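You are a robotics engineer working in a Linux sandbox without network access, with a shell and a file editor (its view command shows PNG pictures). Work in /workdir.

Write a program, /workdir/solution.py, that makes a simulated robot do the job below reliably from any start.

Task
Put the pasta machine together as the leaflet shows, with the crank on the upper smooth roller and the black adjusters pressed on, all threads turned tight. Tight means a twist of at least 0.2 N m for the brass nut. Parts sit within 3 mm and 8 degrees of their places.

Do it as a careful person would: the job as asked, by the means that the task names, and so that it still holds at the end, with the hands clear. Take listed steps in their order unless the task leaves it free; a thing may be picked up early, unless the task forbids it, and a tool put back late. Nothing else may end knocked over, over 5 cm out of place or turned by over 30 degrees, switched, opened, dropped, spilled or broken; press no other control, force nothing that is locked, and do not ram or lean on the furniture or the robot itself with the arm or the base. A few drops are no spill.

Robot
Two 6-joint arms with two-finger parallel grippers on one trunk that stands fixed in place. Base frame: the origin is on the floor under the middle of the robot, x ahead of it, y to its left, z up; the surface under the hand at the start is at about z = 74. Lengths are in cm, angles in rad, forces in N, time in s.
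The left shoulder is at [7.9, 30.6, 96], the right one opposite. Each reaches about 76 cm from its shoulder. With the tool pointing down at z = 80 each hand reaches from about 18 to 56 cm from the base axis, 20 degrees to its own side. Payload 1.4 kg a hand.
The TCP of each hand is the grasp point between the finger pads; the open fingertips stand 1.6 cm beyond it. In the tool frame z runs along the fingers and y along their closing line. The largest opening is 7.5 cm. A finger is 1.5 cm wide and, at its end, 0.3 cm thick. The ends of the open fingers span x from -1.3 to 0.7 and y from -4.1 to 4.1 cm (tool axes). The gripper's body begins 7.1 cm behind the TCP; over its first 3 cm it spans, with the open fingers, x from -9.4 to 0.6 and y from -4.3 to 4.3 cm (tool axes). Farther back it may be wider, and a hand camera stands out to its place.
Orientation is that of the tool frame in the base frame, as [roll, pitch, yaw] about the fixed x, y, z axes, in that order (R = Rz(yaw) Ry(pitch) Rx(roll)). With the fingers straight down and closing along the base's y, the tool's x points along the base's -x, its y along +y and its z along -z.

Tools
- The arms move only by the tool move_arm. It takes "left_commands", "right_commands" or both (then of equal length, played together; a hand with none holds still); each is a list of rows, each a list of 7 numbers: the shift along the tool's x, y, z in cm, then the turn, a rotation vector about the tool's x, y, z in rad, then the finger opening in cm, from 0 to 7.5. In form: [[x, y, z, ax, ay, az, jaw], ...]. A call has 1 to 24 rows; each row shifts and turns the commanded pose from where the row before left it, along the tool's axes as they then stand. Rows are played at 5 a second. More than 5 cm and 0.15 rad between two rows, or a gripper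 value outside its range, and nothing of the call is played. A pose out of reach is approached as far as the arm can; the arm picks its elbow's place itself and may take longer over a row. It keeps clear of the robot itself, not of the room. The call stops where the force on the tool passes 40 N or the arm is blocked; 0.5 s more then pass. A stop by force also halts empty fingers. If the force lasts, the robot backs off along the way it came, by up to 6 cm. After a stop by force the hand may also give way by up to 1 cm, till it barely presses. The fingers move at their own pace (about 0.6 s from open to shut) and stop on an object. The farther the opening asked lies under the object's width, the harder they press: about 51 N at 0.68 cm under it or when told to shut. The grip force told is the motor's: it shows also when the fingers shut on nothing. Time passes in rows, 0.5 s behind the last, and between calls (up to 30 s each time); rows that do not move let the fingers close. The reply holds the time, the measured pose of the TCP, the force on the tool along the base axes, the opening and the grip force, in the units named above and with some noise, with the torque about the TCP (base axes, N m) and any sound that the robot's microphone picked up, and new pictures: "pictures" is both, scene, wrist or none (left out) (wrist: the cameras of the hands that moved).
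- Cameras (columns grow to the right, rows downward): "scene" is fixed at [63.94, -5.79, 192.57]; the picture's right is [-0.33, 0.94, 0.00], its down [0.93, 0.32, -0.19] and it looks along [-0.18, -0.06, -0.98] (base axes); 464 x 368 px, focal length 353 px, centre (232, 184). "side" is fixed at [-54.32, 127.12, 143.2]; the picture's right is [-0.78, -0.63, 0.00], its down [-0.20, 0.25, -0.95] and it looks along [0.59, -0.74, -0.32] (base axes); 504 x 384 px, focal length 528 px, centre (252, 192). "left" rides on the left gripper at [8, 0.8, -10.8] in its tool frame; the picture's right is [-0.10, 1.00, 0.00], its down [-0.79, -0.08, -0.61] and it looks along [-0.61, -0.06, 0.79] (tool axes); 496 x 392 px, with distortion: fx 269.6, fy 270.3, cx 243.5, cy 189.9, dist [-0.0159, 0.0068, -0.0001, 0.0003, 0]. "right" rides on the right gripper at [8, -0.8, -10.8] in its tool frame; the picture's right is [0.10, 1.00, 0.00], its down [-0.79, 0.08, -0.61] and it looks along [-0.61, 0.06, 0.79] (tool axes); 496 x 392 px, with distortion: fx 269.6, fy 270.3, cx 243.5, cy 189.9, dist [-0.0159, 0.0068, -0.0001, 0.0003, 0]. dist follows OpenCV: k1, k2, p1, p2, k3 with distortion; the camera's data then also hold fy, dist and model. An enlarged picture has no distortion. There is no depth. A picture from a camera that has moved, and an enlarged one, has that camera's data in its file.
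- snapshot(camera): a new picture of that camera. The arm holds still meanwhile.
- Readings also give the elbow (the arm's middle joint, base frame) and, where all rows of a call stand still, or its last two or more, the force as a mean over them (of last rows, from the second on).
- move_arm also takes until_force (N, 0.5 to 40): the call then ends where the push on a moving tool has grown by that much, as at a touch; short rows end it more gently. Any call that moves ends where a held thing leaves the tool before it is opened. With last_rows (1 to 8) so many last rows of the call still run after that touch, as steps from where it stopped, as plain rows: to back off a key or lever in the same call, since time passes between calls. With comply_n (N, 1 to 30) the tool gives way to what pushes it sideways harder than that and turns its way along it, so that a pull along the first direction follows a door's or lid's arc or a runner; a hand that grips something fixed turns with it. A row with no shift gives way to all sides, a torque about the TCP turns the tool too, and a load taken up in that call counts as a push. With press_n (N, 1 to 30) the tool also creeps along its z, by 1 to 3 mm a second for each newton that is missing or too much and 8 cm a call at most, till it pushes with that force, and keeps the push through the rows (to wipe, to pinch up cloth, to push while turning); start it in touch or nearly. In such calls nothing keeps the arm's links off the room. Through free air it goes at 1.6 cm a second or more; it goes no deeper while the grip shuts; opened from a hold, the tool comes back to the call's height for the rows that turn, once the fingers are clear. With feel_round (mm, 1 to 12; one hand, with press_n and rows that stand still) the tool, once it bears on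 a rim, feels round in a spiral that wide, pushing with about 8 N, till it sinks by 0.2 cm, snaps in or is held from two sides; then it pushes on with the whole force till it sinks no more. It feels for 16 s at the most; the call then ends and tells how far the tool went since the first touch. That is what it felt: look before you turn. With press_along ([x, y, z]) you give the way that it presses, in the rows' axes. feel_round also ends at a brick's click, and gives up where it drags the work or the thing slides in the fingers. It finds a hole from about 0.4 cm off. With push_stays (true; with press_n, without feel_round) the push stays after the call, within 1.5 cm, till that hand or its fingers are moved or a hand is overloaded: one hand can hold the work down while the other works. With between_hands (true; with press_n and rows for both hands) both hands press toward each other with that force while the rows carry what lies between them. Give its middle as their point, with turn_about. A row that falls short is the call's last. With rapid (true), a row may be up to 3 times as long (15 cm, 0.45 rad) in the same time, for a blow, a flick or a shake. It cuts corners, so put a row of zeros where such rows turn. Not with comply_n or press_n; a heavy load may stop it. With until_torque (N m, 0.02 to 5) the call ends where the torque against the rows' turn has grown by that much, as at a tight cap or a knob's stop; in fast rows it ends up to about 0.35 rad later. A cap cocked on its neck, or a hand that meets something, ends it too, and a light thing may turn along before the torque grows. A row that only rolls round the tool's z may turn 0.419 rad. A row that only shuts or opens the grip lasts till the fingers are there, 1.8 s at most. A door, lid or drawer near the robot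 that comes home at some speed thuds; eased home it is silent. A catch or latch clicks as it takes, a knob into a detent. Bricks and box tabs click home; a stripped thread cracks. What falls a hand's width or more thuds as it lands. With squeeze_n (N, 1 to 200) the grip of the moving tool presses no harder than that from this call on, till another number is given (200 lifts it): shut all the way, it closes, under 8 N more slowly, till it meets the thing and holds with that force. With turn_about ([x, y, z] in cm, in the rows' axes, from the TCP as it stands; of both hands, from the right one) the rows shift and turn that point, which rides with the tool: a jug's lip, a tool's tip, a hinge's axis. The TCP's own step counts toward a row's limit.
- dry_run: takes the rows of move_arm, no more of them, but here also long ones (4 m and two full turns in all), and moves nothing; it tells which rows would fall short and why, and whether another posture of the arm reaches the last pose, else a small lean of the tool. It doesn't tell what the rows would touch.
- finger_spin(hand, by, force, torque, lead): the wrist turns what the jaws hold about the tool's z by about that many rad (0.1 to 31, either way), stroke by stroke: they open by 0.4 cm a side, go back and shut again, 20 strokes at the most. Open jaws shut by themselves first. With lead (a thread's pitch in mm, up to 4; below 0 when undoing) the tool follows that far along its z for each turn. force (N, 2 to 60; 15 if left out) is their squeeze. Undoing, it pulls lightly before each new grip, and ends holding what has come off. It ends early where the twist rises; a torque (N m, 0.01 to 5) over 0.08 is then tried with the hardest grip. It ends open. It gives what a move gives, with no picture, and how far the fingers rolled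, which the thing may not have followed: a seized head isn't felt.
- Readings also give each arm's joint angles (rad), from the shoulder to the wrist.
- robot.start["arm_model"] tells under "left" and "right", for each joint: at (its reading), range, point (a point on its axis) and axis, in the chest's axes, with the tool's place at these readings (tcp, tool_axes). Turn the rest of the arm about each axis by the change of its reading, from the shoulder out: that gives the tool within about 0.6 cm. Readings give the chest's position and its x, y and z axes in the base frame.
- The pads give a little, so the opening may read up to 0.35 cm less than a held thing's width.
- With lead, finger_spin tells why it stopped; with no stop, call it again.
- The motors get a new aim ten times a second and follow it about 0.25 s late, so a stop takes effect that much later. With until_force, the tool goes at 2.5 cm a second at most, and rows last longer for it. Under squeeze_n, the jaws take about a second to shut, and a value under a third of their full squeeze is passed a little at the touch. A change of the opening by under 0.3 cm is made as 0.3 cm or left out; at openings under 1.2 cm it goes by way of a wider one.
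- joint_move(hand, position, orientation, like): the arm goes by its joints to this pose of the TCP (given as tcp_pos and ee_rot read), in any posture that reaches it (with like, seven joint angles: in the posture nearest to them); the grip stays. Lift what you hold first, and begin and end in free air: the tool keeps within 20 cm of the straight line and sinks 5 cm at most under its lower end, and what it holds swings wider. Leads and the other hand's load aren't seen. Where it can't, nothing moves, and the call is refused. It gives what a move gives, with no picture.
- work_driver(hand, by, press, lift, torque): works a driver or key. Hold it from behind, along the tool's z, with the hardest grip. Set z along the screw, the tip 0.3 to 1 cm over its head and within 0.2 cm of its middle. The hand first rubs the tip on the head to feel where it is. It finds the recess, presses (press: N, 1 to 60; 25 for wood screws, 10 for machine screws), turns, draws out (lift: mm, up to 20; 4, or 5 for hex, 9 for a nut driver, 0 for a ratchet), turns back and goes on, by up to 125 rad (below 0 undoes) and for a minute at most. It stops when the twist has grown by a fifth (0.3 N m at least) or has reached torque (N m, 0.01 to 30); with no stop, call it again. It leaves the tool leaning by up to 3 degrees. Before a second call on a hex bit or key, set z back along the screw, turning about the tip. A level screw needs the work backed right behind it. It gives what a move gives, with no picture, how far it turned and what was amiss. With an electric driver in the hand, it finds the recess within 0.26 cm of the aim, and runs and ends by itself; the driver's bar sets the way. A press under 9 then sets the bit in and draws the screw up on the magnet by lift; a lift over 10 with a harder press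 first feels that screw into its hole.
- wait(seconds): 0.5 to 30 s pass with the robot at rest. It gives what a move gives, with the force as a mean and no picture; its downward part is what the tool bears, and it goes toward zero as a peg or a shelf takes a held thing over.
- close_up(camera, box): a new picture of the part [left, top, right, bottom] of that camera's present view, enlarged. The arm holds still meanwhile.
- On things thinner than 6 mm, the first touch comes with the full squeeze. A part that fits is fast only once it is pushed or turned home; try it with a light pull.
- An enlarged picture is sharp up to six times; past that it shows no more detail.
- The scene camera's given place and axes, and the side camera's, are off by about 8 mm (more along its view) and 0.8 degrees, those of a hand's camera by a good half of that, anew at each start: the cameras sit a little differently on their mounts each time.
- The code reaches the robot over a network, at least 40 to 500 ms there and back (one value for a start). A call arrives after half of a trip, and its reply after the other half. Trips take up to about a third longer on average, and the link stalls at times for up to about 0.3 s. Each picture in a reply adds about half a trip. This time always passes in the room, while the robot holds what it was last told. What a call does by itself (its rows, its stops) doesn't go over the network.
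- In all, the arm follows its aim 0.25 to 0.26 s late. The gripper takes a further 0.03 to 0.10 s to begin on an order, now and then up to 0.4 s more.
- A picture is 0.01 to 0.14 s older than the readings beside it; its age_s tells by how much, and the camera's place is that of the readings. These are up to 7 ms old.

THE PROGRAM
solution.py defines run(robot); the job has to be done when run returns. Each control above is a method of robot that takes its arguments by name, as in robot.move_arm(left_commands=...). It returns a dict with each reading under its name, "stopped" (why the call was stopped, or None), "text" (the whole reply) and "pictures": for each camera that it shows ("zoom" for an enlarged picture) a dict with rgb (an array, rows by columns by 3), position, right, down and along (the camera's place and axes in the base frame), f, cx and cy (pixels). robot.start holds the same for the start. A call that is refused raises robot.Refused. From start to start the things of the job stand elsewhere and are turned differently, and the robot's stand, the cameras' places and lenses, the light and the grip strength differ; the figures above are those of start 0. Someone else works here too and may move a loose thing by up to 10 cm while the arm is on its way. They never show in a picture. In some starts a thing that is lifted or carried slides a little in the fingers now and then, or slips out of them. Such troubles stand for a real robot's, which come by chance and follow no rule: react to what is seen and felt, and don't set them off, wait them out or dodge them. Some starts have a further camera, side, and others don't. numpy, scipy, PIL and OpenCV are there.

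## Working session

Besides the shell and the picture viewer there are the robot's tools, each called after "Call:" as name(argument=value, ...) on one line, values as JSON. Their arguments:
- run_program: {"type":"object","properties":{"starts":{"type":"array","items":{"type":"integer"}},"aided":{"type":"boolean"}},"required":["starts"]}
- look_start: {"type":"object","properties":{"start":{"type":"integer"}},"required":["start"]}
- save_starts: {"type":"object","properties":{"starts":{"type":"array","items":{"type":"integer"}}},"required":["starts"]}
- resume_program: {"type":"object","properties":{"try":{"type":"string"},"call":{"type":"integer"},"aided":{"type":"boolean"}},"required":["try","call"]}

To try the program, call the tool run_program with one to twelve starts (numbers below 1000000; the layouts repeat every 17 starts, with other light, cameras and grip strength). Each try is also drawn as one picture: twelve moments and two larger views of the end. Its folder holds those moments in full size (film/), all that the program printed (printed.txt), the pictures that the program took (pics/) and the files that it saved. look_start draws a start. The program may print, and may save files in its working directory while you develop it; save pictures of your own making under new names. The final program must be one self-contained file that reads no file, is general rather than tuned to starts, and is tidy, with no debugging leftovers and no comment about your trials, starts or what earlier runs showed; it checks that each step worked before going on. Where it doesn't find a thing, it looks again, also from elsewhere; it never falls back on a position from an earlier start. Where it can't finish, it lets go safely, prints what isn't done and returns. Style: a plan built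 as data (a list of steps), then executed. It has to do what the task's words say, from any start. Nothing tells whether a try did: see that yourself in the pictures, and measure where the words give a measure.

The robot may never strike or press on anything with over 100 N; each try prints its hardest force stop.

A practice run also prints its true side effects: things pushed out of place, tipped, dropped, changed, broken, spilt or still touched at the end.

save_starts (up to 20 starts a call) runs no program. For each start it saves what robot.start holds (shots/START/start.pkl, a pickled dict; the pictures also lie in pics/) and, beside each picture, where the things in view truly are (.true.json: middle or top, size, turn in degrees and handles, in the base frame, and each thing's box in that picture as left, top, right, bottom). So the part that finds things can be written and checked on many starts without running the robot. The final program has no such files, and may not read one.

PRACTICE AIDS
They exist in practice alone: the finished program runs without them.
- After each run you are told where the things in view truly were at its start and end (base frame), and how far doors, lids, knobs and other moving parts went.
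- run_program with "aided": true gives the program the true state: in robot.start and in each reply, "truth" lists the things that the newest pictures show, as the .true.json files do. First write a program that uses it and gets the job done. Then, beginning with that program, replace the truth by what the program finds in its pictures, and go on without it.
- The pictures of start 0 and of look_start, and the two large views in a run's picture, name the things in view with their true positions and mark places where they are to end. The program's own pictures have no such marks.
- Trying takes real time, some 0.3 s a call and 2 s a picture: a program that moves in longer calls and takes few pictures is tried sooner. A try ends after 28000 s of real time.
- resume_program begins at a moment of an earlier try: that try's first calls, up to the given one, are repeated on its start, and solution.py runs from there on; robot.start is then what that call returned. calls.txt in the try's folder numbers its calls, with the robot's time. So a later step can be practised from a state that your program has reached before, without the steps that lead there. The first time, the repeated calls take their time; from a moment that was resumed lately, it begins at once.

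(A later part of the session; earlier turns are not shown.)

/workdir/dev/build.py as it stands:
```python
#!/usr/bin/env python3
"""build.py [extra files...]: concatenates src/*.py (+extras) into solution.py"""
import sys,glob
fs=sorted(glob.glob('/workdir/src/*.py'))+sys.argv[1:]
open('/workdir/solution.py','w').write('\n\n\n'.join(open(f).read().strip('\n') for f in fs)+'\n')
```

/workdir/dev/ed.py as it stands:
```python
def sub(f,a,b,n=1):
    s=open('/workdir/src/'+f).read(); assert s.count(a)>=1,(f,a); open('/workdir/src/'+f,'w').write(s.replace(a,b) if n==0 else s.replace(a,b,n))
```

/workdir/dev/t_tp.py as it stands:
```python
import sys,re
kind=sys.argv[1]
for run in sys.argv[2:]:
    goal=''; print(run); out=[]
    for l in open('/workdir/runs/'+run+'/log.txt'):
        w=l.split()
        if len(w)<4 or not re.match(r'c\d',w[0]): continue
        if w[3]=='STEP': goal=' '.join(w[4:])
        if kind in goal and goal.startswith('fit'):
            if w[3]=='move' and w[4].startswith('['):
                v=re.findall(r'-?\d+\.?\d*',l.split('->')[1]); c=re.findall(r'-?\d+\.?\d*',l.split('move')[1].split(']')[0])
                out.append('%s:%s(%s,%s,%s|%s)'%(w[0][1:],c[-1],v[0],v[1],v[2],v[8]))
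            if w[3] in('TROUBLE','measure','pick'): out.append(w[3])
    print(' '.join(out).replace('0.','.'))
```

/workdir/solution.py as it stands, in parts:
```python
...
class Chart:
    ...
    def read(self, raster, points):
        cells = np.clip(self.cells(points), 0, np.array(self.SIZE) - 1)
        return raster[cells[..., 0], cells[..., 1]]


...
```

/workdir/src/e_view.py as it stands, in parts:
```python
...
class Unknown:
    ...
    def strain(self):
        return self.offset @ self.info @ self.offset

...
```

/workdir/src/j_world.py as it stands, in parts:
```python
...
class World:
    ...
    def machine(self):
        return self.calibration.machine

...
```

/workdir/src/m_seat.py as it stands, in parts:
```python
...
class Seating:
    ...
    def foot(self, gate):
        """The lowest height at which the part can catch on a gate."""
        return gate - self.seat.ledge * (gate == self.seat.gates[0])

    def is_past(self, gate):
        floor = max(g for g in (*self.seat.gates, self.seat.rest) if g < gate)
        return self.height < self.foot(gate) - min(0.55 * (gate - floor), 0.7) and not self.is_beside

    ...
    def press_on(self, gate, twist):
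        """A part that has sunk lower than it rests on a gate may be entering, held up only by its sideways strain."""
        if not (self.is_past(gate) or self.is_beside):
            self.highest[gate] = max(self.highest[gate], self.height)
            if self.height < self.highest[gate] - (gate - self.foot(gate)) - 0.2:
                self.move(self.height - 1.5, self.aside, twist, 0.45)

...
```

```bash
cd /workdir/dev; python3 - <<'E'
from ed import sub
sub('m_seat.py',"""        \"\"\"A part that has sunk lower than it rests on a gate may be entering, held up only by its sideways strain.\"\"\"
        if not (self.is_past(gate) or self.is_beside):
            self.highest[gate] = max(self.highest[gate], self.height)
            if self.height < self.highest[gate] - (gate - self.foot(gate)) - 0.2:
""","""        \"\"\"A part that has sunk lower than it rests on a gate, and meets no force, is held up only by its sideways strain.\"\"\"
        if not (self.is_past(gate) or self.is_beside):
            self.highest[gate] = max(self.highest[gate], self.height)
            force = self.world.machine[:3, :3] @ self.seat.out @ self.arm.reply[self.arm.hand + "_wrist_force"]
            if force < 2.5 and self.height < self.highest[gate] - (gate - self.foot(gate)) - 0.15:
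""")
E
sed -i "s/print(' '.join(out).replace('0.','.'))/print(re.sub(r'(?<!\\\\d)0\\\\.','.',' '.join(out)))/" t_tp.py; tail -1 t_tp.py
(python3 t_sv.py 048_start91 048_start88 > /tmp/sv1.txt 2>&1 &) ; python3 t_sv.py 047_start84 048_start92 > /tmp/sv2.txt 2>&1; sleep 20; cat /tmp/sv1.txt /tmp/sv2.txt | cut -c1-200
```

```text
    print(re.sub(r'(?<!\d)0\.','.',' '.join(out)))
sight None support 0.87 seen 872 strain 0.4 [ 0.135  0.453 -0.957] [-0.293 -0.03  -0.107]
survey gear guard [([65.4, 7.1, 79.4], 28, np.float64(0.69))]
survey side frame [([59.5, -15.1, 79.8], 108, np.float64(0.88)), ([61.6, -21.5, 79.8], 108, np.float64(0.82))]
survey ribbed roller [([44.0, 39.3, 76.2], -92, np.float64(0.84)), ([30.6, 39.9, 76.0], -96, np.float64(0.63))]
survey smooth roller [([37.5, 39.6, 76.0], -92, np.float64(1.06)), ([50.7, 39.1, 76.1], -90, np.float64(0.69))]
survey top bar [([59.1, -10.5, 75.8], -67, np.float64(0.88)), ([51.7, -35.5, 75.7], -176, np.float64(0.79))]
survey crank [([36.7, -6.0, 75.0], -87, np.float64(0.74))]
survey slide block [([34.4, 16.8, 75.0], 74, np.float64(0.85)), ([33.5, 9.2, 75.0], 102, np.float64(0.84)), ([62.6, 35.6, 75.0], 154, np.float64(0.79)), ([39.4, 13.2, 75.0], 13, np.float64(0.79))]
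survey brass nut [([46.9, -23.9, 75.0], 0, np.float64(0.92)), ([45.7, -8.9, 75.0], 0, np.float64(0.86))]
survey adjuster [([59.6, -37.3, 75.2], -80, np.float64(0.83)), ([41.7, -33.5, 75.2], 111, np.float64(0.78))]
survey roller rack [([40.8, 40.0, 75.5], 88, np.float64(0.71))]
survey frame rack [([60.9, -18.9, 74.8], 110, np.float64(0.7))]
survey bar rack [([37.8, -19.8, 74.6], 90, np.float64(0.84))]
91 |gua 69 |fra 87 81 |rol 84 63 |rol 106 68 |bar 88 78 |cra 73 |blo 84 83 78 78 |nut 91 85 |adj 82 78 |rac 70 |rac 69 |rac 83 5s
sight None support 0.87 seen 871 strain 0.5 [-0.873  1.152  0.118] [-0.531 -0.387 -0.016]
survey gear guard [([66.1, 26.7, 79.4], 118, np.float64(0.84))]
survey side frame [([59.6, -20.0, 79.7], 87, np.float64(0.89)), ([59.3, -27.0, 79.7], 87, np.float64(0.87))]
survey ribbed roller [([37.0, 38.2, 76.3], -85, np.float64(0.91)), ([50.1, 39.3, 76.3], -85, np.float64(0.84))]
survey smooth roller [([43.6, 38.8, 76.1], -85, np.float64(0.97)), ([62.7, 46.9, 75.9], 42, np.float64(0.73))]
survey top bar [([42.8, -20.8, 75.9], -87, np.float64(0.83)), ([41.4, -26.8, 75.8], -102, np.float64(0.78))]
survey crank [([40.2, 1.7, 75.0], -89, np.float64(0.72))]
survey slide block [([40.0, 24.6, 75.0], 173, np.float64(0.89)), ([43.9, -8.9, 75.0], 2, np.float64(0.88)), ([45.3, 10.7, 75.0], 157, np.float64(0.79)), ([43.8, 19.5, 75.0], 85, np.float64(0.78))]
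survey brass nut [([38.3, -38.6, 74.9], 0, np.float64(0.94)), ([55.6, -12.3, 74.9], 0, np.float64(0.92))]
survey adjuster [([47.3, -34.1, 75.1], 116, np.float64(0.83)), ([66.1, -33.8, 75.1], -125, np.float64(0.68))]
survey roller rack [([46.6, 39.6, 75.5], 95, np.float64(0.85))]
survey frame rack [([59.7, -23.7, 74.8], 177, np.float64(0.77))]
survey bar rack []
88 |gua 84 |fra 88 86 |rol 91 84 |rol 96 72 |bar 83 77 |cra 72 |blo 88 88 79 78 |nut 94 92 |adj 82 67 |rac 85 |rac 77 |rac MISS 4s
sight None support 0.82 seen 877 strain 0.9 [-0.874 -0.443 -1.434] [ 0.301 -0.079 -0.962]
survey gear guard [([70.3, 8.4, 79.4], -12, np.float64(0.8))]
survey side frame [([67.4, -16.8, 79.8], 91, np.float64(0.89)), ([67.6, -23.8, 79.8], 91, np.float64(0.85))]
survey ribbed roller [([62.2, 45.6, 76.1], 95, np.float64(1.04)), ([37.4, 36.9, 76.1], -90, np.float64(0.88))]
survey smooth roller [([57.0, 36.6, 76.0], -90, np.float64(1.04)), ([43.9, 36.7, 76.1], -90, np.float64(1.04))]
survey top bar [([57.0, -33.7, 75.6], 39, np.float64(0.95)), ([34.6, -21.8, 75.7], -6, np.float64(0.73))]
survey crank [([38.7, 7.2, 75.0], -88, np.float64(0.8))]
survey slide block [([51.8, 24.4, 75.0], 92, np.float64(0.76)), ([39.9, 21.6, 75.0], 19, np.float64(0.72)), ([35.5, 17.4, 75.0], 92, np.float64(0.72)), ([39.4, -2.4, 75.0], 98, np.float64(0.68))]
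survey brass nut [([60.0, -10.5, 75.0], 0, np.float64(0.88)), ([70.2, -3.3, 75.0], 0, np.float64(0.82))]
survey adjuster [([43.9, -39.8, 75.2], 33, np.float64(0.85)), ([46.6, -33.9, 75.2], 0, np.float64(0.79))]
survey roller rack [([47.2, 36.9, 75.5], 90, np.float64(0.82))]
survey frame rack [([67.2, -20.5, 74.8], 1, np.float64(0.53))]
survey bar rack [([42.2, -21.7, 74.6], 65, np.float64(0.92))]
84 |gua 79 |fra 88 84 |rol 103 87 |rol 104 103 |bar 94 73 |cra 79 |blo 75 72 71 67 |nut 88 81 |adj 84 79 |rac 81 |rac 52 |rac 92 7s
sight None support 0.89 seen 860 strain 0.1 [ 0.113 -0.545 -0.124] [0.26  0.039 0.033]
survey gear guard [([67.5, -0.3, 79.4], 59, np.float64(0.86))]
survey side frame [([53.8, -26.2, 79.8], 95, np.float64(0.91)), ([54.4, -33.2, 79.7], 95, np.float64(0.9))]
survey ribbed roller [([61.6, 30.0, 76.1], 67, np.float64(0.92)), ([31.8, 27.4, 76.2], -85, np.float64(0.81))]
survey smooth roller [([38.2, 28.0, 76.0], -85, np.float64(1.04)), ([51.3, 29.1, 76.0], -85, np.float64(0.89))]
survey top bar [([28.0, -37.8, 75.7], 24, np.float64(0.9)), ([35.4, -29.0, 75.9], -102, np.float64(0.75))]
survey crank [([35.5, 1.7, 75.0], -84, np.float64(0.87))]
survey slide block [([61.2, -12.8, 75.0], 139, np.float64(0.83)), ([62.2, -18.8, 75.0], 97, np.float64(0.82)), ([64.9, 7.5, 75.0], 146, np.float64(0.76)), ([36.9, 13.9, 75.0], 167, np.float64(0.72))]
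survey brass nut [([65.4, -25.2, 75.0], 0, np.float64(0.93)), ([35.6, -12.4, 75.0], 0, np.float64(0.91))]
survey adjuster [([45.6, -40.9, 75.2], 29, np.float64(0.82)), ([38.3, -45.4, 75.2], 29, np.float64(0.82))]
survey roller rack [([41.4, 28.8, 75.5], 95, np.float64(0.77))]
survey frame rack [([54.4, -29.9, 74.8], 5, np.float64(0.75))]
survey bar rack [([34.8, -31.8, 74.6], 78, np.float64(0.86))]
92 |gua 85 |fra 91 89 |rol 91 81 |rol 103 89 |bar 89 74 |cra 87 |blo 83 81 75 72 |nut 92 91 |adj 82 81 |rac 77 |rac 74 |rac 85 4s
```

```bash
cd /workdir/dev; (timeout 560 python3 t_plan.py 0 1 2 3 4 5 6 7 8 > /tmp/p1.txt 2>&1 &) ; timeout 560 python3 t_plan.py 9 10 11 12 13 14 15 16 > /tmp/p2.txt 2>&1; sleep 5; cat /tmp/p1.txt /tmp/p2.txt | cut -c1-330
```

```text
0 blL11~ blL0~ berth[41.0, -2.0] | R33 R42 L22 L11 roL42p~ roR0 L11 L42 L42 L11 R42 R22 R22 nuR42~ nuL0 FAIL(no brass nut is in sight []) guL50~ guL11 adR43~ adL0 adR16~ adR30~ adR0 R22 50s
1 crL11~ blL11~ blR33~ blR11~ adR0~ berth[39.0, 4.0] | R33 L56 L15 L40 L33 L0 L11 R0 R42 R11 L22 R33 nuR50~ nuL0 R0 guL42p~ guL11 adR26~ adL0 adR30~ adR0 crR50p~ crR22 33s
2 berth[43.0, 0.0] | R33 R50 L22 L11 L0 L0 L11 R42 L0 R50 L11 R11 nuR33~ nuL0 nuL50~ nuR0 guL22~ guL33 adR29~ adL0 adR44~ adR0 crR0~ crR22 38s
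3 crR11~ blR0~ blL0~ berth[39.0, -3.0] | R33 R33 L22 L11 L33 L11 L11 R11 L11 L33 R22 R11 R0 R0 guL50p~ guL11 adR29~ adL0 adR46~ adR0 R22 20s
4 crR11~ blR33~ berth[37.0, 6.0] | R33 R42 L11 L15 roL34~ roL0 roL20p~ roL11 R42 L22 L22 blR22p~ blR11 R22 baR0p~ baR11 L0 R0 guL50p~ guL11 adR32~ adL45~ adL0 adR10~ adR30~ adR0 R22 122s
5 crR0~ berth[39.0, -3.0] | R33 R33 L22 L15 roL10p~ roL11 L11 L33 R11 L42 R11 R22 baR0~ baR0 FAIL(no brass nut is in sight []) FAIL(no brass nut is in sight []) guL56~ guL11 adL44~ adL0 adR30p~ adR45~ adR0 R22 48s
6 crR0~ blR11~ blL0~ blL33~ berth[39.0, 3.0] | R33 R50 L15 L0 L0 L0 R42 L33 L22 L42 R33 baR50p~ baR11 nuR50~ nuL0 FAIL(no brass nut is in sight []) guL56p~ guL11 adR29~ adL0 adR10~ adR45~ adR0 R22 41s
7 crL0~ nuR11~ berth[39.0, -3.0] | R33 R33 L22 L11 L22 L15 L22 R33 R33 blL50p~ blR22 R22 baR0p~ baR11 R0 nuR42~ nuR0 guL56p~ guL11 adR26~ adL0 adR3~ adR30~ adR0 crL50p~ crR22 55s
8 berth[41.0, 3.0] | R33 R56 L15 L15 L11 L0 L11 R11 R50 L22 L11 R11 nuR50~ nuL0 R0 guL50~ guL22 adR42~ adL0 adR1~ adR45~ adR0 crR0p~ crR22 47s
9 crR0~ blL22~ blR33~ berth[39.0, 6.0] | R33 frR50~ frL42 L15 L15 L0 L0 L22 R11 R50 blL50~ blR11 baR11p~ baL22 baR42p~ baR11 L0 R0 guR56~ guL11 adR45~ adL0 adR42~ adR0 R22 45s
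10 crR0~ blL0~ blR11~ blR42~ berth[37.0, 4.0] | R33 R42 L11 L30 L10 L10 L11 R11 R33 blL50~ blL11 R33 baR56p~ baR11 nuR42~ nuL0 R0 guL42~ guL11 adR27~ adL0 adR50p~ adR30~ adR0 R22 71s
11 crR0~ blL0~ blL0~ berth[39.0, -2.0] | R42 R33 L11 L22 L24 L22 L22 L11 L33 R33 R11 R22 R0 nuR50~ nuL0 guL56~ guR11 adR28~ adR0 adR1~ adR30~ adL0 crR0~ crL33 64s
12 crR11~ blR11~ nuR0~ nuL22~ berth[37.0, 9.0] | frR56~ frL33 R33 L11 L22 L20 L22 L11 L11 R22 L22 R33 baL33p~ baL0 R0 L0 guL56p~ guR33~ guR11 adR43~ adR0 adR30~ adL0 crR0~ crL33 41s
13 crL0~ adR1~ berth[39.0, 0.0] | R42 R50 L22 L11 L15 L11 blL50p~ blL11 blR54p~ blR11 blL56p~ blL11 blR60p~ blR11 R22 R22 nuR33~ nuL0 R0 guL50~ guL11 adR31~ adL0 adR45~ adR0 crL33p~ crR22 109s
14 crR22~ berth[39.0, 2.0] | R33 R50 L22 L11 roL30p~ roL11 L11 L11 R42 blR56~ blL11 blL60p~ blR22 R33 R11 nuR42~ nuL0 nuR50~ nuR0 guL56~ guL11 adR29~ adL0 adR44~ adR0 R22 43s
15 crR0~ berth[39.0, -3.0] | R22 R33 L11 L11 L42 L0 L11 L42 blL42p~ blL11 blL50p~ blL33 L22 baR0~ baR0 R0 nuR33~ nuR0 guL56~ guL11 adR31~ adL0 adR0~ adR30~ adR0 R22 62s
16 crL0~ blL0~ blR11~ berth[39.0, 2.0] | R50 R50 L22 L11 L10 roL28p~ roL22 L11 R11 L11 L22 R22 baR11p~ baR11 nuR42~ nuL0 nuR56p~ nuR0 guL56~ guL22 adR3~ adR30~ adL0 adR1~ adR45~ adR0 crL42p~ crR22 53s
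```

```bash
cd /workdir; python3 dev/build.py dev/trace.py; python3 -c "import ast;ast.parse(open('solution.py').read())"
```

```text
(no output)
```

Call:
run_program(starts=[94,95,96,97,98,99])

```text
start 94: the program ran to its end; ended at 1299 s after 744 calls; force stops 0; side effects: none; picture: runs/050_start94/film.png
truly, at the start (base frame, cm): machine base middle [51.3, 11.0, 80.6], turned -91.0 degrees; smooth roller middle [39.2, 40.0, 76.6], turned -91.0 degrees; ribbed roller middle [45.7, 39.8, 76.6], turned -91.0 degrees; smooth roller middle [52.2, 39.7, 76.6], turned -91.0 degrees; ribbed roller middle [32.7, 40.1, 76.6], turned -91.0 degrees; slide block middle [72.0, 31.9, 75.0], turned -72.0 degrees; slide block middle [38.4, 17.1, 75.0], turned 123.0 degrees; side frame middle [64.9, -19.5, 79.9], turned -119.0 degrees; top bar middle [39.8, -24.9, 76.3], turned 100.0 degrees; slide block middle [33.7, 16.2, 75.0], turned 27.0 degrees; slide block middle [46.1, -9.4, 75.0], turned -63.0 degrees; side frame middle [61.5, -25.6, 79.9], turned -119.0 degrees; top bar middle [61.1, -10.1, 75.1], turned 92.0 degrees; gear guard middle [64.0, 2.9, 79.4], turned -165.0 degrees; crank handle middle [36.6, 2.4, 75.0], turned -110.0 degrees; brass nut middle [55.4, -39.5, 74.9], turned 56.0 degrees
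truly, at the end (base frame, cm): machine base middle [46.1, -3.0, 80.6], turned -89.0 degrees; smooth roller middle [49.7, -5.3, 79.5], turned -89.0 degrees; ribbed roller middle [42.6, -5.4, 79.5], turned -89.0 degrees; smooth roller middle [49.6, -5.2, 82.1], turned -89.0 degrees; ribbed roller middle [42.7, -5.4, 82.1], turned -89.0 degrees; slide block middle [42.5, 3.4, 83.6], turned -89.0 degrees; slide block middle [42.8, -13.2, 83.6], turned 91.0 degrees; side frame middle [46.3, -13.1, 80.3], turned -89.0 degrees; top bar middle [46.0, 3.5, 85.8], turned -89.0 degrees; slide block middle [49.7, -13.0, 83.6], turned 91.0 degrees; slide block middle [49.5, 3.5, 83.6], turned -89.0 degrees; side frame middle [46.0, 3.5, 80.3], turned -89.0 degrees; top bar middle [46.2, -13.1, 85.8], turned -89.0 degrees; gear guard middle [64.0, 2.9, 79.4], turned -165.0 degrees; crank handle middle [44.4, -40.6, 75.0], turned 179.0 degrees; brass nut middle [55.4, -39.5, 74.9], turned 56.0 degrees
fit the rear slide block at the guard end: the slide block is not where it was
fit the front slide block at the guard end: the front slide block at the guard end has shifted too far in the 
tighten the brass nut at the guard end: no hand can turn the brass nut at the guard end
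tighten the brass nut at the guard end: no hand can turn the brass nut at the guard end
tighten the brass nut at the guard end: no hand can turn the brass nut at the guard end
tighten the brass nut at the guard end: no hand can turn the brass nut at the guard end
tighten the brass nut at the guard end: no hand can turn the brass nut at the guard end
tighten the brass nut at the guard end: no hand can turn the brass nut at the guard end
tighten the brass nut at the guard end: no hand can turn the brass nut at the guard end
tighten the brass nut at the guard end: no hand can turn the brass nut at the guard end
not done: tighten the brass nut at the guard end; fit the brass nut at the crank end; tighten the brass nut at

start 95: the program ran to its end; ended at 2633 s after 1300 calls; force stops 0; side effects: none; picture: runs/050_start95/film.png
truly, at the start (base frame, cm): machine base middle [49.6, 11.0, 80.6], turned -88.0 degrees; smooth roller middle [61.0, 26.9, 75.3], turned -88.0 degrees; ribbed roller middle [46.0, 38.1, 76.6], turned -107.0 degrees; smooth roller middle [52.2, 36.3, 76.6], turned -107.0 degrees; ribbed roller middle [33.5, 41.8, 76.6], turned -107.0 degrees; slide block middle [34.6, 14.0, 75.0], turned -141.0 degrees; slide block middle [36.7, 21.4, 75.0], turned 138.0 degrees; side frame middle [55.6, -21.8, 79.9], turned -101.0 degrees; top bar middle [67.0, -7.2, 75.1], turned -33.0 degrees; slide block middle [61.5, 3.0, 75.0], turned -168.0 degrees; slide block middle [36.5, 7.9, 75.0], turned -103.0 degrees; side frame middle [54.2, -28.7, 79.9], turned -101.0 degrees; top bar middle [37.8, -22.2, 76.3], turned -93.0 degrees; gear guard middle [66.2, 35.0, 79.4], turned -4.0 degrees; crank handle middle [35.0, -1.2,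 75.0], turned -96.0 degrees; brass nut middle [43.2, -32.5, 74.9], turned -143.0 degrees
truly, at the end (base frame, cm): machine base middle [43.6, 5.5, 80.6], turned -99.0 degrees; smooth roller middle [46.7, 2.8, 82.1], turned -99.0 degrees; ribbed roller middle [39.8, 3.8, 79.5], turned -99.0 degrees; smooth roller middle [46.7, 2.7, 79.5], turned -99.0 degrees; ribbed roller middle [39.8, 3.6, 82.1], turned -99.0 degrees; slide block middle [38.6, -3.9, 83.6], turned -99.0 degrees; slide block middle [45.5, -5.0, 83.6], turned 81.0 degrees; side frame middle [44.6, 11.9, 80.3], turned -99.0 degrees; top bar middle [42.0, -4.4, 85.8], turned -99.0 degrees; slide block middle [41.2, 12.5, 83.6], turned -99.0 degrees; slide block middle [48.1, 11.4, 83.6], turned -99.0 degrees; side frame middle [42.0, -4.5, 80.3], turned -99.0 degrees; top bar middle [44.6, 11.9, 85.8], turned -99.0 degrees; gear guard middle [45.1, 14.9, 80.6], turned -99.0 degrees; crank handle middle [44.8, -9.6, 79.2], turned -99.0 degrees; brass nut middle [42.0, -4.5, 86.9], turned 66.0 degrees
fit the top bar at the crank end: the fingers missed the top bar
fit the top bar at the crank end: the top bar at the crank end does not go in
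the pasta machine is put together

start 96: the program ran to its end; ended at 4365 s after 2804 calls; force stops 0; side effects: none; picture: runs/050_start96/film.png
truly, at the start (base frame, cm): machine base middle [49.9, -2.4, 80.6], turned 91.0 degrees; smooth roller middle [40.6, 27.3, 76.6], turned -89.0 degrees; ribbed roller middle [47.1, 27.4, 76.6], turned -89.0 degrees; smooth roller middle [60.7, 29.3, 75.5], turned 149.0 degrees; ribbed roller middle [34.1, 27.1, 76.6], turned -89.0 degrees; slide block middle [32.6, 2.2, 75.0], turned -62.0 degrees; slide block middle [46.8, -21.2, 75.0], turned 93.0 degrees; side frame middle [54.5, -28.7, 79.9], turned -91.0 degrees; top bar middle [41.8, -27.6, 75.8], turned 172.0 degrees; slide block middle [29.4, 27.7, 75.0], turned 158.0 degrees; slide block middle [39.1, 11.2, 75.0], turned 131.0 degrees; side frame middle [54.4, -35.7, 79.9], turned -91.0 degrees; top bar middle [51.6, -44.9, 75.1], turned 141.0 degrees; gear guard middle [65.8, 14.6, 79.4], turned 135.0 degrees; crank handle middle [35.4, -10.1, 75.0], turned -70.0 degrees; brass nut middle [65.4, -10.0, 74.9], turned -94.0 degrees
truly, at the end (base frame, cm): machine base middle [44.0, -2.1, 80.6], turned 90.0 degrees; smooth roller middle [40.5, 0.1, 79.5], turned 90.0 degrees; ribbed roller middle [47.5, 0.2, 79.5], turned 90.0 degrees; smooth roller middle [40.5, 0.4, 82.1], turned 90.0 degrees; ribbed roller middle [47.5, 0.1, 82.1], turned 90.0 degrees; slide block middle [40.5, 8.0, 83.6], turned 90.0 degrees; slide block middle [40.5, -8.6, 83.6], turned 90.0 degrees; side frame middle [44.0, -8.6, 80.3], turned -90.0 degrees; top bar middle [44.0, 8.0, 85.8], turned 90.0 degrees; slide block middle [47.5, -8.7, 83.6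], turned 90.0 degrees; slide block middle [47.5, 8.1, 83.7], turned -90.0 degrees; side frame middle [44.0, 8.1, 80.3], turned -90.0 degrees; top bar middle [44.0, -8.6, 85.8], turned 90.0 degrees; gear guard middle [43.9, -11.5, 80.6], turned 90.0 degrees; crank handle middle [41.1, -43.5, 75.0], turned -151.0 degrees; brass nut middle [44.0, 8.0, 86.9], turned -65.0 degrees
the rear slide block at the crank end has left the fingers
fit the rear slide block at the crank end: the slide block slipped out of the fingers
fit the front slide block at the crank end: the slide block is not where it was
fit the front slide block at the crank end: the fingers missed the slide block
fit the front slide block at the crank end: the front slide block at the crank end does not go in
fit the top bar at the crank end: the top bar is not where it was
fit the top bar at the crank end: the top bar is not where it was
fit the top bar at the crank end: the top bar is not where it was
fit the top bar at the crank end: the top bar slipped out of the fingers
fit the top bar at the crank end: the top bar slipped out of the fingers
fit the top bar at the crank end: no grip works for the top bar
tighten the brass nut at the crank end: the brass nut at the crank end is not tight
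tighten the brass nut at the crank end: the brass nut at the crank end is not tight
tighten the brass nut at the crank end: the hand was stopped at a nut
fit the adjuster at the guard end: the adjuster is not where it was
fit the adjuster at the crank end: no adjuster is in sight
fit the adjuster at the crank end: no adjuster is in sight
fit the adjuster at the crank end: no adjuster is in sight
fit the adjuster at the crank end: no adjuster is in sight
fit the adjuster at the crank end: no adjuster is in sight
fit the adjuster at the crank end: no adjuster is in sight
fit the adjuster at the crank end: no adjuster is in sight
fit the adjuster at the crank end: no adjuster is in sight
not done: fit the adjuster at the crank end; press home the adjuster at the crank end; fit the crank; settle t

start 97: the program ran to its end; ended at 2103 s after 1050 calls; force stops 0; side effects: none; picture: runs/050_start97/film.png
truly, at the start (base frame, cm): machine base middle [62.1, 6.4, 80.6], turned 72.0 degrees; smooth roller middle [46.5, 42.7, 76.6], turned -85.0 degrees; ribbed roller middle [53.0, 43.3, 76.6], turned -85.0 degrees; smooth roller middle [59.4, 43.8, 76.6], turned -85.0 degrees; ribbed roller middle [40.0, 42.2, 76.6], turned -85.0 degrees; slide block middle [34.4, 40.8, 75.0], turned 123.0 degrees; slide block middle [39.6, -0.9, 75.0], turned 174.0 degrees; side frame middle [58.4, -14.6, 79.9], turned -81.0 degrees; top bar middle [62.5, -16.9, 75.9], turned 98.0 degrees; slide block middle [34.6, 45.7, 75.0], turned 154.0 degrees; slide block middle [55.6, 23.7, 75.0], turned -176.0 degrees; side frame middle [59.5, -21.5, 79.9], turned -81.0 degrees; top bar middle [40.0, -15.9, 76.3], turned -61.0 degrees; gear guard middle [73.7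, 34.7, 79.4], turned -73.0 degrees; crank handle middle [40.5, 8.1, 75.0], turned -122.0 degrees; brass nut middle [47.2, 21.7, 74.9], turned 149.0 degrees
truly, at the end (base frame, cm): machine base middle [37.7, 6.1, 80.6], turned 86.0 degrees; smooth roller middle [34.4, 8.7, 79.5], turned 86.0 degrees; ribbed roller middle [41.4, 8.2, 79.5], turned 86.0 degrees; smooth roller middle [34.3, 8.6, 82.1], turned 86.0 degrees; ribbed roller middle [41.4, 8.1, 82.1], turned 86.0 degrees; slide block middle [40.7, -0.7, 83.6], turned 86.0 degrees; slide block middle [41.9, 16.0, 83.6], turned -94.0 degrees; side frame middle [38.4, 16.2, 80.3], turned -94.0 degrees; top bar middle [38.4, 16.2, 85.8], turned 86.0 degrees; slide block middle [33.7, -0.1, 83.6], turned 86.0 degrees; slide block middle [34.9, 16.5, 83.6], turned 86.0 degrees; side frame middle [37.2, -0.4, 80.3], turned -94.0 degrees; top bar middle [37.2, -0.4, 85.8], turned 86.0 degrees; gear guard middle [36.9, -3.3, 80.6], turned 85.0 degrees; crank handle middle [35.3, 21.1, 79.2], turned 86.0 degrees; brass nut middle [38.4, 16.2, 86.9], turned 92.0 degrees
fit the upper ribbed roller: the ribbed roller slipped out of the fingers
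fit the adjuster at the crank end: no grip works for the adjuster
the pasta machine is put together

start 98: the program ran to its end; ended at 1890 s after 1187 calls; force stops 0; side effects: none; picture: runs/050_start98/film.png
truly, at the start (base frame, cm): machine base middle [54.6, 2.0, 80.6], turned -92.0 degrees; smooth roller middle [43.8, 32.3, 76.6], turned -90.0 degrees; ribbed roller middle [50.3, 32.3, 76.6], turned -90.0 degrees; smooth roller middle [56.8, 32.2, 76.6], turned -90.0 degrees; ribbed roller middle [37.3, 32.3, 76.6], turned -90.0 degrees; slide block middle [65.9, 9.2, 75.0], turned 172.0 degrees; slide block middle [70.5, 4.7, 75.0], turned -74.0 degrees; side frame middle [65.0, -22.4, 79.9], turned -73.0 degrees; top bar middle [46.1, -22.3, 76.3], turned -112.0 degrees; slide block middle [73.2, -5.1, 75.0], turned 149.0 degrees; slide block middle [67.8, -8.7, 75.0], turned 178.0 degrees; side frame middle [67.1, -29.1, 79.9], turned -73.0 degrees; top bar middle [36.0, -36.0, 75.1], turned 4.0 degrees; gear guard middle [68.3, 20.3, 79.4], turned 149.0 degrees; crank handle middle [39.6, 5.6, 75.0], turned -114.0 degrees; brass nut middle [49.9, -35.5, 74.9], turned -47.0 degrees
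truly, at the end (base frame, cm): machine base middle [43.8, 2.8, 80.6], turned -94.0 degrees; smooth roller middle [47.1, 0.1, 79.5], turned -94.0 degrees; ribbed roller middle [40.1, 0.8, 79.5], turned -94.0 degrees; smooth roller middle [47.2, 0.2, 82.1], turned -94.0 degrees; ribbed roller middle [40.2, 0.6, 82.1], turned -94.0 degrees; slide block middle [46.6, -7.5, 83.7], turned 86.0 degrees; slide block middle [40.8, 9.5, 83.6], turned -94.0 degrees; side frame middle [44.3, 9.3, 80.3], turned -94.0 degrees; top bar middle [46.1, -22.3, 76.3], turned -112.0 degrees; slide block middle [78.8, -10.9, 75.2], turned -110.0 degrees; slide block middle [47.7, 9.0, 83.7], turned -94.0 degrees; side frame middle [43.1, -7.3, 80.3], turned -94.0 degrees; top bar middle [36.0, -36.0, 75.1], turned 4.0 degrees; gear guard middle [68.3, 20.3, 79.4], turned 149.0 degrees; crank handle middle [47.4, -47.2, 75.0], turned 148.0 degrees; brass nut middle [49.9, -35.5, 74.9], turned -47.0 degrees
fit the lower ribbed roller: the ribbed roller slipped out of the fingers
fit the front slide block at the crank end: the fingers missed the slide block
fit the front slide block at the crank end: no hand can get at the slide block
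fit the front slide block at the crank end: no slide block is in sight
fit the front slide block at the crank end: no slide block is in sight
fit the front slide block at the crank end: no slide block is in sight
fit the front slide block at the crank end: no slide block is in sight
fit the front slide block at the crank end: no slide block is in sight
fit the front slide block at the crank end: no slide block is in sight
not done: fit the front slide block at the crank end; fit the top bar at the guard end; fit the top bar at the

start 99: the program ran to its end; ended at 1348 s after 695 calls; force stops 0; side effects: none; picture: runs/050_start99/film.png
truly, at the start (base frame, cm): machine base middle [55.4, 6.3, 80.6], turned -89.0 degrees; smooth roller middle [45.7, 34.1, 76.6], turned -74.0 degrees; ribbed roller middle [51.9, 35.9, 76.6], turned -74.0 degrees; smooth roller middle [68.4, 43.5, 75.3], turned -83.0 degrees; ribbed roller middle [39.5, 32.2, 76.6], turned -74.0 degrees; slide block middle [67.3, 0.7, 75.0], turned 104.0 degrees; slide block middle [38.5, -13.2, 75.0], turned 165.0 degrees; side frame middle [56.3, -24.2, 79.9], turned -69.0 degrees; top bar middle [38.4, -26.6, 76.1], turned -136.0 degrees; slide block middle [77.4, 28.9, 75.0], turned 139.0 degrees; slide block middle [34.2, -13.1, 75.0], turned -180.0 degrees; side frame middle [58.8, -30.7, 79.9], turned -69.0 degrees; top bar middle [39.2, -44.0, 75.1], turned -164.0 degrees; gear guard middle [70.5, 17.0, 79.4], turned -26.0 degrees; crank handle middle [42.4, -2.1, 75.0], turned -90.0 degrees; brass nut middle [71.1, -25.3, 74.9], turned -180.0 degrees
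truly, at the end (base frame, cm): machine base middle [42.8, 4.1, 80.6], turned -91.0 degrees; smooth roller middle [46.3, 1.9, 79.5], turned -91.0 degrees; ribbed roller middle [39.3, 1.7, 82.1], turned -91.0 degrees; smooth roller middle [46.3, 1.8, 82.1], turned -91.0 degrees; ribbed roller middle [39.2, 1.9, 79.5], turned -91.0 degrees; slide block middle [69.9, 1.3, 74.9], turned 113.0 degrees; slide block middle [46.4, 10.6, 83.6], turned 90.0 degrees; side frame middle [42.9, 10.6, 80.3], turned -91.0 degrees; top bar middle [38.4, -26.6, 76.1], turned -136.0 degrees; slide block middle [39.4, 10.7, 83.7], turned 89.0 degrees; slide block middle [46.1, -6.0, 83.6], turned 89.0 degrees; side frame middle [42.6, -5.9, 80.3], turned -91.0 degrees; top bar middle [39.2, -44.0, 75.1], turned -164.0 degrees; gear guard middle [70.5, 17.0, 79.4], turned -26.0 degrees; crank handle middle [52.4, -45.9, 75.0], turned 150.0 degrees; brass nut middle [71.1, -25.3, 74.9], turned -180.0 degrees
fit the upper smooth roller: no hand can get at the smooth roller
fit the upper smooth roller: no hand can get at the smooth roller
fit the upper smooth roller: no hand can get at the smooth roller
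fit the rear slide block at the guard end: the slide block is not where it was
fit the front slide block at the guard end: the fingers missed the slide block
fit the front slide block at the crank end: no hand can get at the slide block
fit the front slide block at the crank end: no hand can get at the slide block
fit the front slide block at the crank end: no hand can get at the slide block
fit the front slide block at the crank end: no hand can get at the slide block
fit the front slide block at the crank end: no hand can get at the slide block
fit the front slide block at the crank end: no hand can get at the slide block
fit the front slide block at the crank end: no hand can get at the slide block
fit the front slide block at the crank end: no hand can get at the slide block
not done: fit the front slide block at the crank end; fit the top bar at the guard end; fit the top bar at the
```

```bash
cd /workdir; cat src/n_job.py src/m_thread.py src/m_tpress.py
```

```text
# ---------------------------------------------------------------- getting the table ready

def look_over_table(world):
    """Surveys the table, and again with the arms parked otherwise while parts are missing."""
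    unseen = clear_the_view(world, False)
    world.survey()
    for _ in range(2):
        if world.unfound() and unseen.any():
            unseen &= clear_the_view(world, unseen)
            world.survey()


def learn_arms(world, looks=6):
    for arm in world.arms.values():
        calibrate(world, arm, looks)


def swept_by(world, T):
    """The patch of table over which the base slides to this pose."""
    plate = BASE.shape.hulls[0]
    return np.vstack([apply(between(world.machine, T, s), plate) for s in (0, 0.5, 1)])


def in_the_way(world, T, things):
    patch = cv2.convexHull(swept_by(world, T)[:, :2].astype(np.float32))
    depth = lambda t: max(cv2.pointPolygonTest(patch, p[:2].tolist(), True) for p in apply(t.T, t.shape.outline))
    return [t for t in things if depth(t) > -1.6]


def rod_reach(world, T):
    """How far the farther rod is from the shoulder on its side."""
    rods = apply(T, [(-ROD, 0, 0), (ROD, 0, 0)])[:, :2]
    return max(np.linalg.norm(rods - arm.kin.root[:2], axis=1).min() for arm in world.arms.values())


def choose_berth(world):
    """A place for the base where a hand can stand straight over each rod, with little in the way."""
    racks, parts = [t for t in world.loose() if not t.kind.grips], [t for t in world.loose() if t.kind.grips]
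    floor = Floor(world, [(t.shape, t.T) for t in racks])
    facing = math.copysign(QUARTER, heading(world.machine))
    places = [pose((x, y, world.level), rot(EZ * (facing + a * DEG))) for x in range(37, 47, 2) for y in np.arange(-9, 10, 1.5) for a in (-12, -6, 0, 6, 12)]

    def price(T):
        room = floor.room(apply(T, BASE.shape.outline)).min()
        return (20 * len(in_the_way(world, T, racks)) + len(in_the_way(world, T, parts)) + 6 / (room + 0.1)
                + 0.6 * max(0, rod_reach(world, T) - 41) + 0.4 * max(0, 14 - world.inland(T[:3, 3])[0]) + 0.05 * abs(wrap(heading(T) - facing)) / DEG)

    return min((T for T in places if rod_reach(world, T) < 44.5), key=price)


def slide_base(world):
    """Takes the base by its two rods and slides it to its berth."""
    base = Thing(Sighting(BASE, world.machine, None, 1.0))
    ends = [Station(world, base, T, way=(0, 0, 0.1)) for T in (world.machine, world.berth)]
    obstacles = [world.obstacles(), Solids([(BASE.shape, world.berth)])]
    holds = {}
    for h, arm in enumerate(world.arms.values()):
        own = np.array([apply(world.machine, g.T[:3, 3])[1] * arm.kin.side < world.machine[1, 3] * arm.kin.side for g in BASE.grips])
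        for end, solids in zip(ends, obstacles):
            end.check(solids, [(h, 0, g) for g in np.flatnonzero(own & np.isfinite(end.costs[h, 0]))])
        costs = np.where(own, ends[0].costs[h, 0] + ends[1].costs[h, 0], np.inf)
        if not np.isfinite(costs.min()):
            raise Trouble(f"the {arm.hand} hand cannot get at the base")
        holds[arm] = BASE.grips[costs.argmin()].T
    for arm, hold in holds.items():
        travel(world, arm, world.machine @ hold @ shift(z=-STAND_OFF), 3.5, rest=2)
        look_at_machine(world, arm)
        arm.reach(world.machine @ hold, 0.3, tries=2)
    for arm in holds:
        close_fingers(arm, 0.8)
        if arm.width < 0.3:
            raise Trouble(f"the {arm.hand} hand missed its rod")
    rods = {arm: apply(inv(arm.tool), apply(world.machine @ hold, (0, 0, 0))) for arm, hold in holds.items()}
    holds = {arm: inv(world.machine) @ arm.tool for arm in holds}
    now, pull = world.machine, dict.fromkeys(holds, 0.0)
    for _ in range(4):
        count = math.ceil(gap(now, world.berth)[0] / 0.7 + 12 * gap(now, world.berth)[1]) + 2
        rows = {}
        for arm, hold in holds.items():
            path = arm.kin.solve(np.array([between(now, world.berth, (k + 1) / count) @ hold for k in range(count)]))[0]
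            pull[arm] += 2.5
            way = (world.berth @ hold - now @ hold)[:3, 3]
            rows[arm] = arm.rows(arm.aims(path, pull[arm] * way / max(1.0, np.linalg.norm(way)))[0])
        play_together(rows)
        now = pose_from_pair([apply(hold, rods[arm]) for arm, hold in holds.items()], [apply(arm.tool, rods[arm]) for arm in holds], world.level)
        trace("slide", now[:3, 3], heading(now) / DEG, [arm.reply[arm.hand + "_wrist_force"] for arm in holds])
        if gap(now, world.berth)[0] < 0.8 and gap(now, world.berth)[1] < 3 * DEG:
            break
    world.calibration.machine = now
    world.calibration.loosen(0.6, 2)
    for arm in holds:
        arm.relax()
    for arm in holds:
        let_go(world, arm, 3.5)
    world.berth = None


def pose_from_pair(own, found, level):
    """The pose on the table that takes two points of a body to where they were found."""
    angle = lambda pair: math.atan2(*(pair[1] - pair[0])[1::-1])
    R = rot(EZ * (angle(found) - angle(own)))
    return pose((*(np.mean(found, 0) - R @ np.mean(own, 0))[:2], level), R)


def bring_base_near(world):
    for _ in range(3):
        if rod_reach(world, world.machine) < 45:
            return
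        world.berth = choose_berth(world)
        trace("berth", world.berth[:3, 3], heading(world.berth) / DEG)
        for thing in in_the_way(world, world.berth, [t for t in world.loose() if t.kind.grips]):
            set_aside(world, thing)
        checkpoint(world, "cleared")
        slide_base(world)
        look_over_table(world)
        learn_arms(world, 2)
    raise Trouble("the base does not come within reach")


def gather(world):
    """Fetches forward the parts that the growing machine would cut off from the hands."""
    for thing in [t for t in world.loose() if t.kind.grips and t.kind is not FRAME and t.score > 0.6]:
        last = max(k for k, seat in enumerate(SEATS) if seat.kind is thing.kind)
        gone = {seat.kind for seat in SEATS[:last]} - {thing.kind}
        built = [(seat.kind.shape, world.machine @ seat.T) for seat in SEATS[:last]]
        is_open = lambda more: Station(world, thing, thing.T).is_open(world.obstacles([thing] + [t for t in world.loose() if t.kind in gone], more))
        if not is_open(built) and is_open([]):
            set_aside(world, thing)
# ---------------------------------------------------------------- turning the nuts

PITCH, STROKE = 0.125, 3.3
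NUT_GRIP = next(g for g in NUT.grips if g.T[2, 2] < -0.999)


class Screwing:
    """A hand over a nut that sits on its thread; angles count clockwise from above."""

    OPEN, LIGHT, TIGHT = 3.7, 2.1, 0.3

    def __init__(self, world, arm, nut, height):
        self.world, self.arm, self.nut, self.height, self.free = world, arm, nut, height, []
        angles, span = np.arange(0, 4 * math.pi, 0.05), round(STROKE / 0.05) + 1
        margins = arm.kin.margin(np.array([self.tool(angle) for angle in angles]))
        least = [margins[k:k + span].min() for k in range(len(angles) // 2)]
        self.first, self.margin = angles[np.argmax(least)], max(least)
        self.last = self.first + STROKE

    def tool(self, angle):
        return self.world.machine @ self.nut.seat @ shift(z=self.height) @ turn(EZ, -angle) @ NUT_GRIP.T

    @property
    def angle(self):
        middle = self.first + STROKE / 2
        return middle + wrap(-heading(inv(self.world.machine @ self.nut.seat) @ self.arm.tool @ inv(NUT_GRIP.T)) - middle)

    @property
    def twist(self):
        return self.arm.reply[self.arm.hand + "_moment"][2]

    def swing(self, start, end, **options):
        count = max(2, math.ceil(abs(end - start) / 0.144))
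        tools = np.array([self.tool(angle) for angle in np.linspace(start, end, count + 1)[1:]])
        if not self.arm.follow(list(self.arm.kin.solve(tools)[0]), **options):
            raise Trouble("the hand was stopped at a nut")

    def drive(self, start, end):
        self.height = max(0.0, self.height - PITCH * (end - start) / (2 * math.pi))
        self.swing(start, end, free=False, force=(0, 0, -1.5))
        trace("  drive %.2f h %.2f" % (end, self.height), self.twist, "%.3f" % (self.arm.aim - self.arm.read)[5], self.arm.reply[self.arm.hand + "_wrist_force"], self.arm.reply[self.arm.hand + "_finger_force"], self.arm.width,
              self.world.machine[:3, :3].T @ self.arm.miss(self.tool(end)))

    def regrip(self, angle, opening, look=True):
        """Opens the fingers, turns them back, measures the nut's height and closes them again."""
        arm = self.arm
        if arm.jaw != self.OPEN:
            arm.grip(self.OPEN)
            if np.linalg.norm(arm.miss(self.tool(self.angle))) > 0.35:
                arm.reach(self.tool(self.angle), 0.25, tries=2)
            self.swing(self.angle, angle)
        if look or gap(arm.tool, self.tool(angle))[0] > 0.5 or abs(self.angle - angle) > 0.06:
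            if not self.world.sight_machine(arm, self.world.close_up(arm, apply(self.world.machine @ self.nut.seat, (0, 0, -2)), 8.0)):
                confirm_machine(self.world, arm)
            height, support = measure(self.world, arm, self.nut, EZ, [self.height])
            self.height = max(0.0, height) if support > 0.45 else self.height
        if np.linalg.norm(arm.miss(self.tool(angle))) > 0.15:
            arm.reach(self.tool(angle), 0.15, tries=2)
        if np.linalg.norm(arm.miss(self.tool(angle))) > 0.5:
            raise Trouble("the hand does not settle over the nut")
        arm.grip(opening)
        if not 1.6 < arm.width < 2.9:
            raise Trouble("the fingers do not find the nut")

    def run_down(self):
        """Turns the nut with a light grip till it meets the bar; gives the twist that the free nut takes."""
        for count in range(24):
            self.regrip(self.first, self.LIGHT, count % 3 == 0 or self.height < 0.25)
            angles = np.linspace(self.first, self.last, 2 if self.height > 0.17 else 8)
            for start, end in zip(angles, angles[1:]):
                self.drive(start, end)
                if self.height < 0.1 and self.twist > np.median(self.free or [0.05]) + 0.11:
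                    return
                self.free.append(self.twist)
        raise Trouble("a nut does not run down its thread")

    def tighten(self):
        """Runs the nut down and turns it on with the hardest grip; gives the twist that it then takes beyond friction."""
        self.run_down()
        angle, free = self.first + 1.0, np.median(self.free or [0.05])
        self.arm.relax()
        self.regrip(angle, 0.0)
        for _ in range(8):
            self.drive(angle, angle + 0.12)
            angle += 0.12
            if self.twist > free + self.TIGHT:
                break
        trace("tight", self.twist, free)
        return self.twist - free


def tighten(world, seat):
    """Screws a nut that sits on its rod down to the bar and tight."""
    nut = world.filled[seat]
    arms = sorted(world.arms.values(), key=lambda arm: np.linalg.norm(arm.tool[:3, 3] - apply(world.machine, seat.T[:3, 3])) > 10)
    options = [Screwing(world, arm, nut, seat.rest) for arm in arms]
    screwing = options[0] if options[0].margin > 0.1 else max(options, key=lambda option: option.margin)
    if screwing.margin < 0:
        raise Trouble(f"no hand can turn {seat.name}")
    arm = use(world, screwing.arm)
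    travel(world, arm, screwing.tool(screwing.first) @ shift(z=-3.0), Screwing.OPEN, rest=2)
    confirm_machine(world, arm)
    screwing.height = max(0.0, height_in(world, arm, seat, (seat.rest, 0.0, *seat.gates)))
    if gap(arm.tool, screwing.tool(screwing.first))[0] > 5:
        travel(world, arm, screwing.tool(screwing.first) @ shift(z=-3.0), rest=2)
    arm.reach(screwing.tool(screwing.first), 0.15, tries=2)
    twist = screwing.tighten()
    let_go(world, arm, Screwing.OPEN)
    world.calibration.loosen(0.3, 1.5)
    confirm_machine(world, arm)
    if height_in(world, arm, seat, (0.0, seat.rest)) > 0.25 or twist < 0.24:
        raise Trouble(f"{seat.name} is not tight")
# ---------------------------------------------------------------- pressing push fits home

TIP = np.array([0, 0, 1.6])


def press(arm, tool, way, point, forces):
    """Pushes harder step by step at a pose in touch, till something snaps home; tells whether it did."""
    for force in forces:
        if "snap" in arm.heard or not arm.glide(tool, free=False, force=force * way, point=point, rest=2):
            break
        trace("  press", force, arm.reply[arm.hand + "_wrist_force"], arm.miss(tool, point))
    return "snap" in arm.heard


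def pushing_pose(world, arms, point, way):
    """The arm and the tool pose with which shut fingertips push on a point with least give in the joints."""
    square = Rotation.align_vectors([way], [EZ])[0].as_matrix()
    leans = [np.eye(3)] + [rot(rot(EZ * a * DEG) @ EX * lean * DEG) for lean in (14, 28, 42) for a in range(0, 360, 30)]
    tools = np.array([pose(point, square @ lean @ rot(EZ * a * DEG)) @ shift(*-TIP) for lean in leans for a in range(0, 360, 20)])
    solids, options = world.obstacles(), []
    for arm in arms:
        q, margin, _ = arm.kin.solve(tools)
        margin = np.minimum(margin, arm.kin.margin(tools - pose(STAND_OFF * way) + np.eye(4)))
        chosen = np.flatnonzero(margin > 0.08)
        if len(chosen):
            room = np.minimum(*(clearance(world, arm, tools[chosen] - pose(back * way) + np.eye(4), 0.0, solids) for back in (1.2, STAND_OFF)))
            for k in chosen[room > 0.7]:
                give = arm.torque_for(q[k], 20 * way, TIP) / STIFFNESS
                pressed = q[k] + 1.5 * give
                free = min(margin[k], (pressed - arm.kin.limits[:, 0]).min(), (arm.kin.limits[:, 1] - pressed).min(), pressed[2] - 0.5)
                if free > 0.03:
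                    options.append((30 * np.linalg.norm(give) + 0.35 / free + 3 * (1 - tools[k, :3, 2] @ way), k, arm.hand, give))
    if not options:
        raise Trouble("no hand can get behind the part to push it")
    _, k, hand, give = min(options)
    trace("push pose", hand, tools[k][:3, :3].round(2).tolist(), "give", give, "q", world.arms[hand].kin.solve(tools[k])[0][0])
    return world.arms[hand], tools[k]


def push_in(world, seat, depth, forces):
    """Pushes a seated part along its way in with shut fingertips, this far out from its seat; gives the arm."""
    point, way = seat.T[:3, 3] + depth * seat.out, -seat.out
    arm, tool = pushing_pose(world, world.arms.values(), apply(world.machine, point), world.machine[:3, :3] @ way)
    own = inv(world.machine) @ tool
    travel(world, use(world, arm), world.machine @ moved(own, -STAND_OFF * way), 0.0, rest=2)
    confirm_machine(world, arm)
    arm.reach(world.machine @ moved(own, -0.8 * way), 0.15, TIP)
    tool, way, arm.heard = world.machine @ moved(own, 0.2 * way), world.machine[:3, :3] @ way, ""
    arm.glide(tool, 0.4, free=False)
    world.filled[seat].snapped = press(arm, tool, way, TIP, forces)
    arm.relax()
    arm.glide(moved(arm.tool, -STAND_OFF * way), 1.2, free=False)
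    world.calibration.loosen(0.3, 1.0)
    return arm


def press_home(world, seat):
    """Presses an adjuster on till it snaps."""
    if not world.filled[seat].snapped:
        arm = push_in(world, seat, 3.4, (8, 16, 22, 26, 30, 34, 38))
        if height_in(world, arm, seat, (0.0, *seat.gates)) > 0.25 or not world.filled[seat].snapped:
            raise Trouble(f"{seat.name} does not snap home")


def settle_crank(world, seat):
    """Looks whether the crank has stayed home while it swung down, and else pushes it on."""
    arm = nearest_arm(world, seat)
    for _ in range(3):
        height = height_in(world, arm, seat, (0.0, 0.6, 1.2))
        if height < 0.15:
            return
        arm = push_in(world, seat, 3.2 + max(0.0, height - 0.5), (4, 8))
    raise Trouble(f"{seat.name} does not stay on its axle")
```

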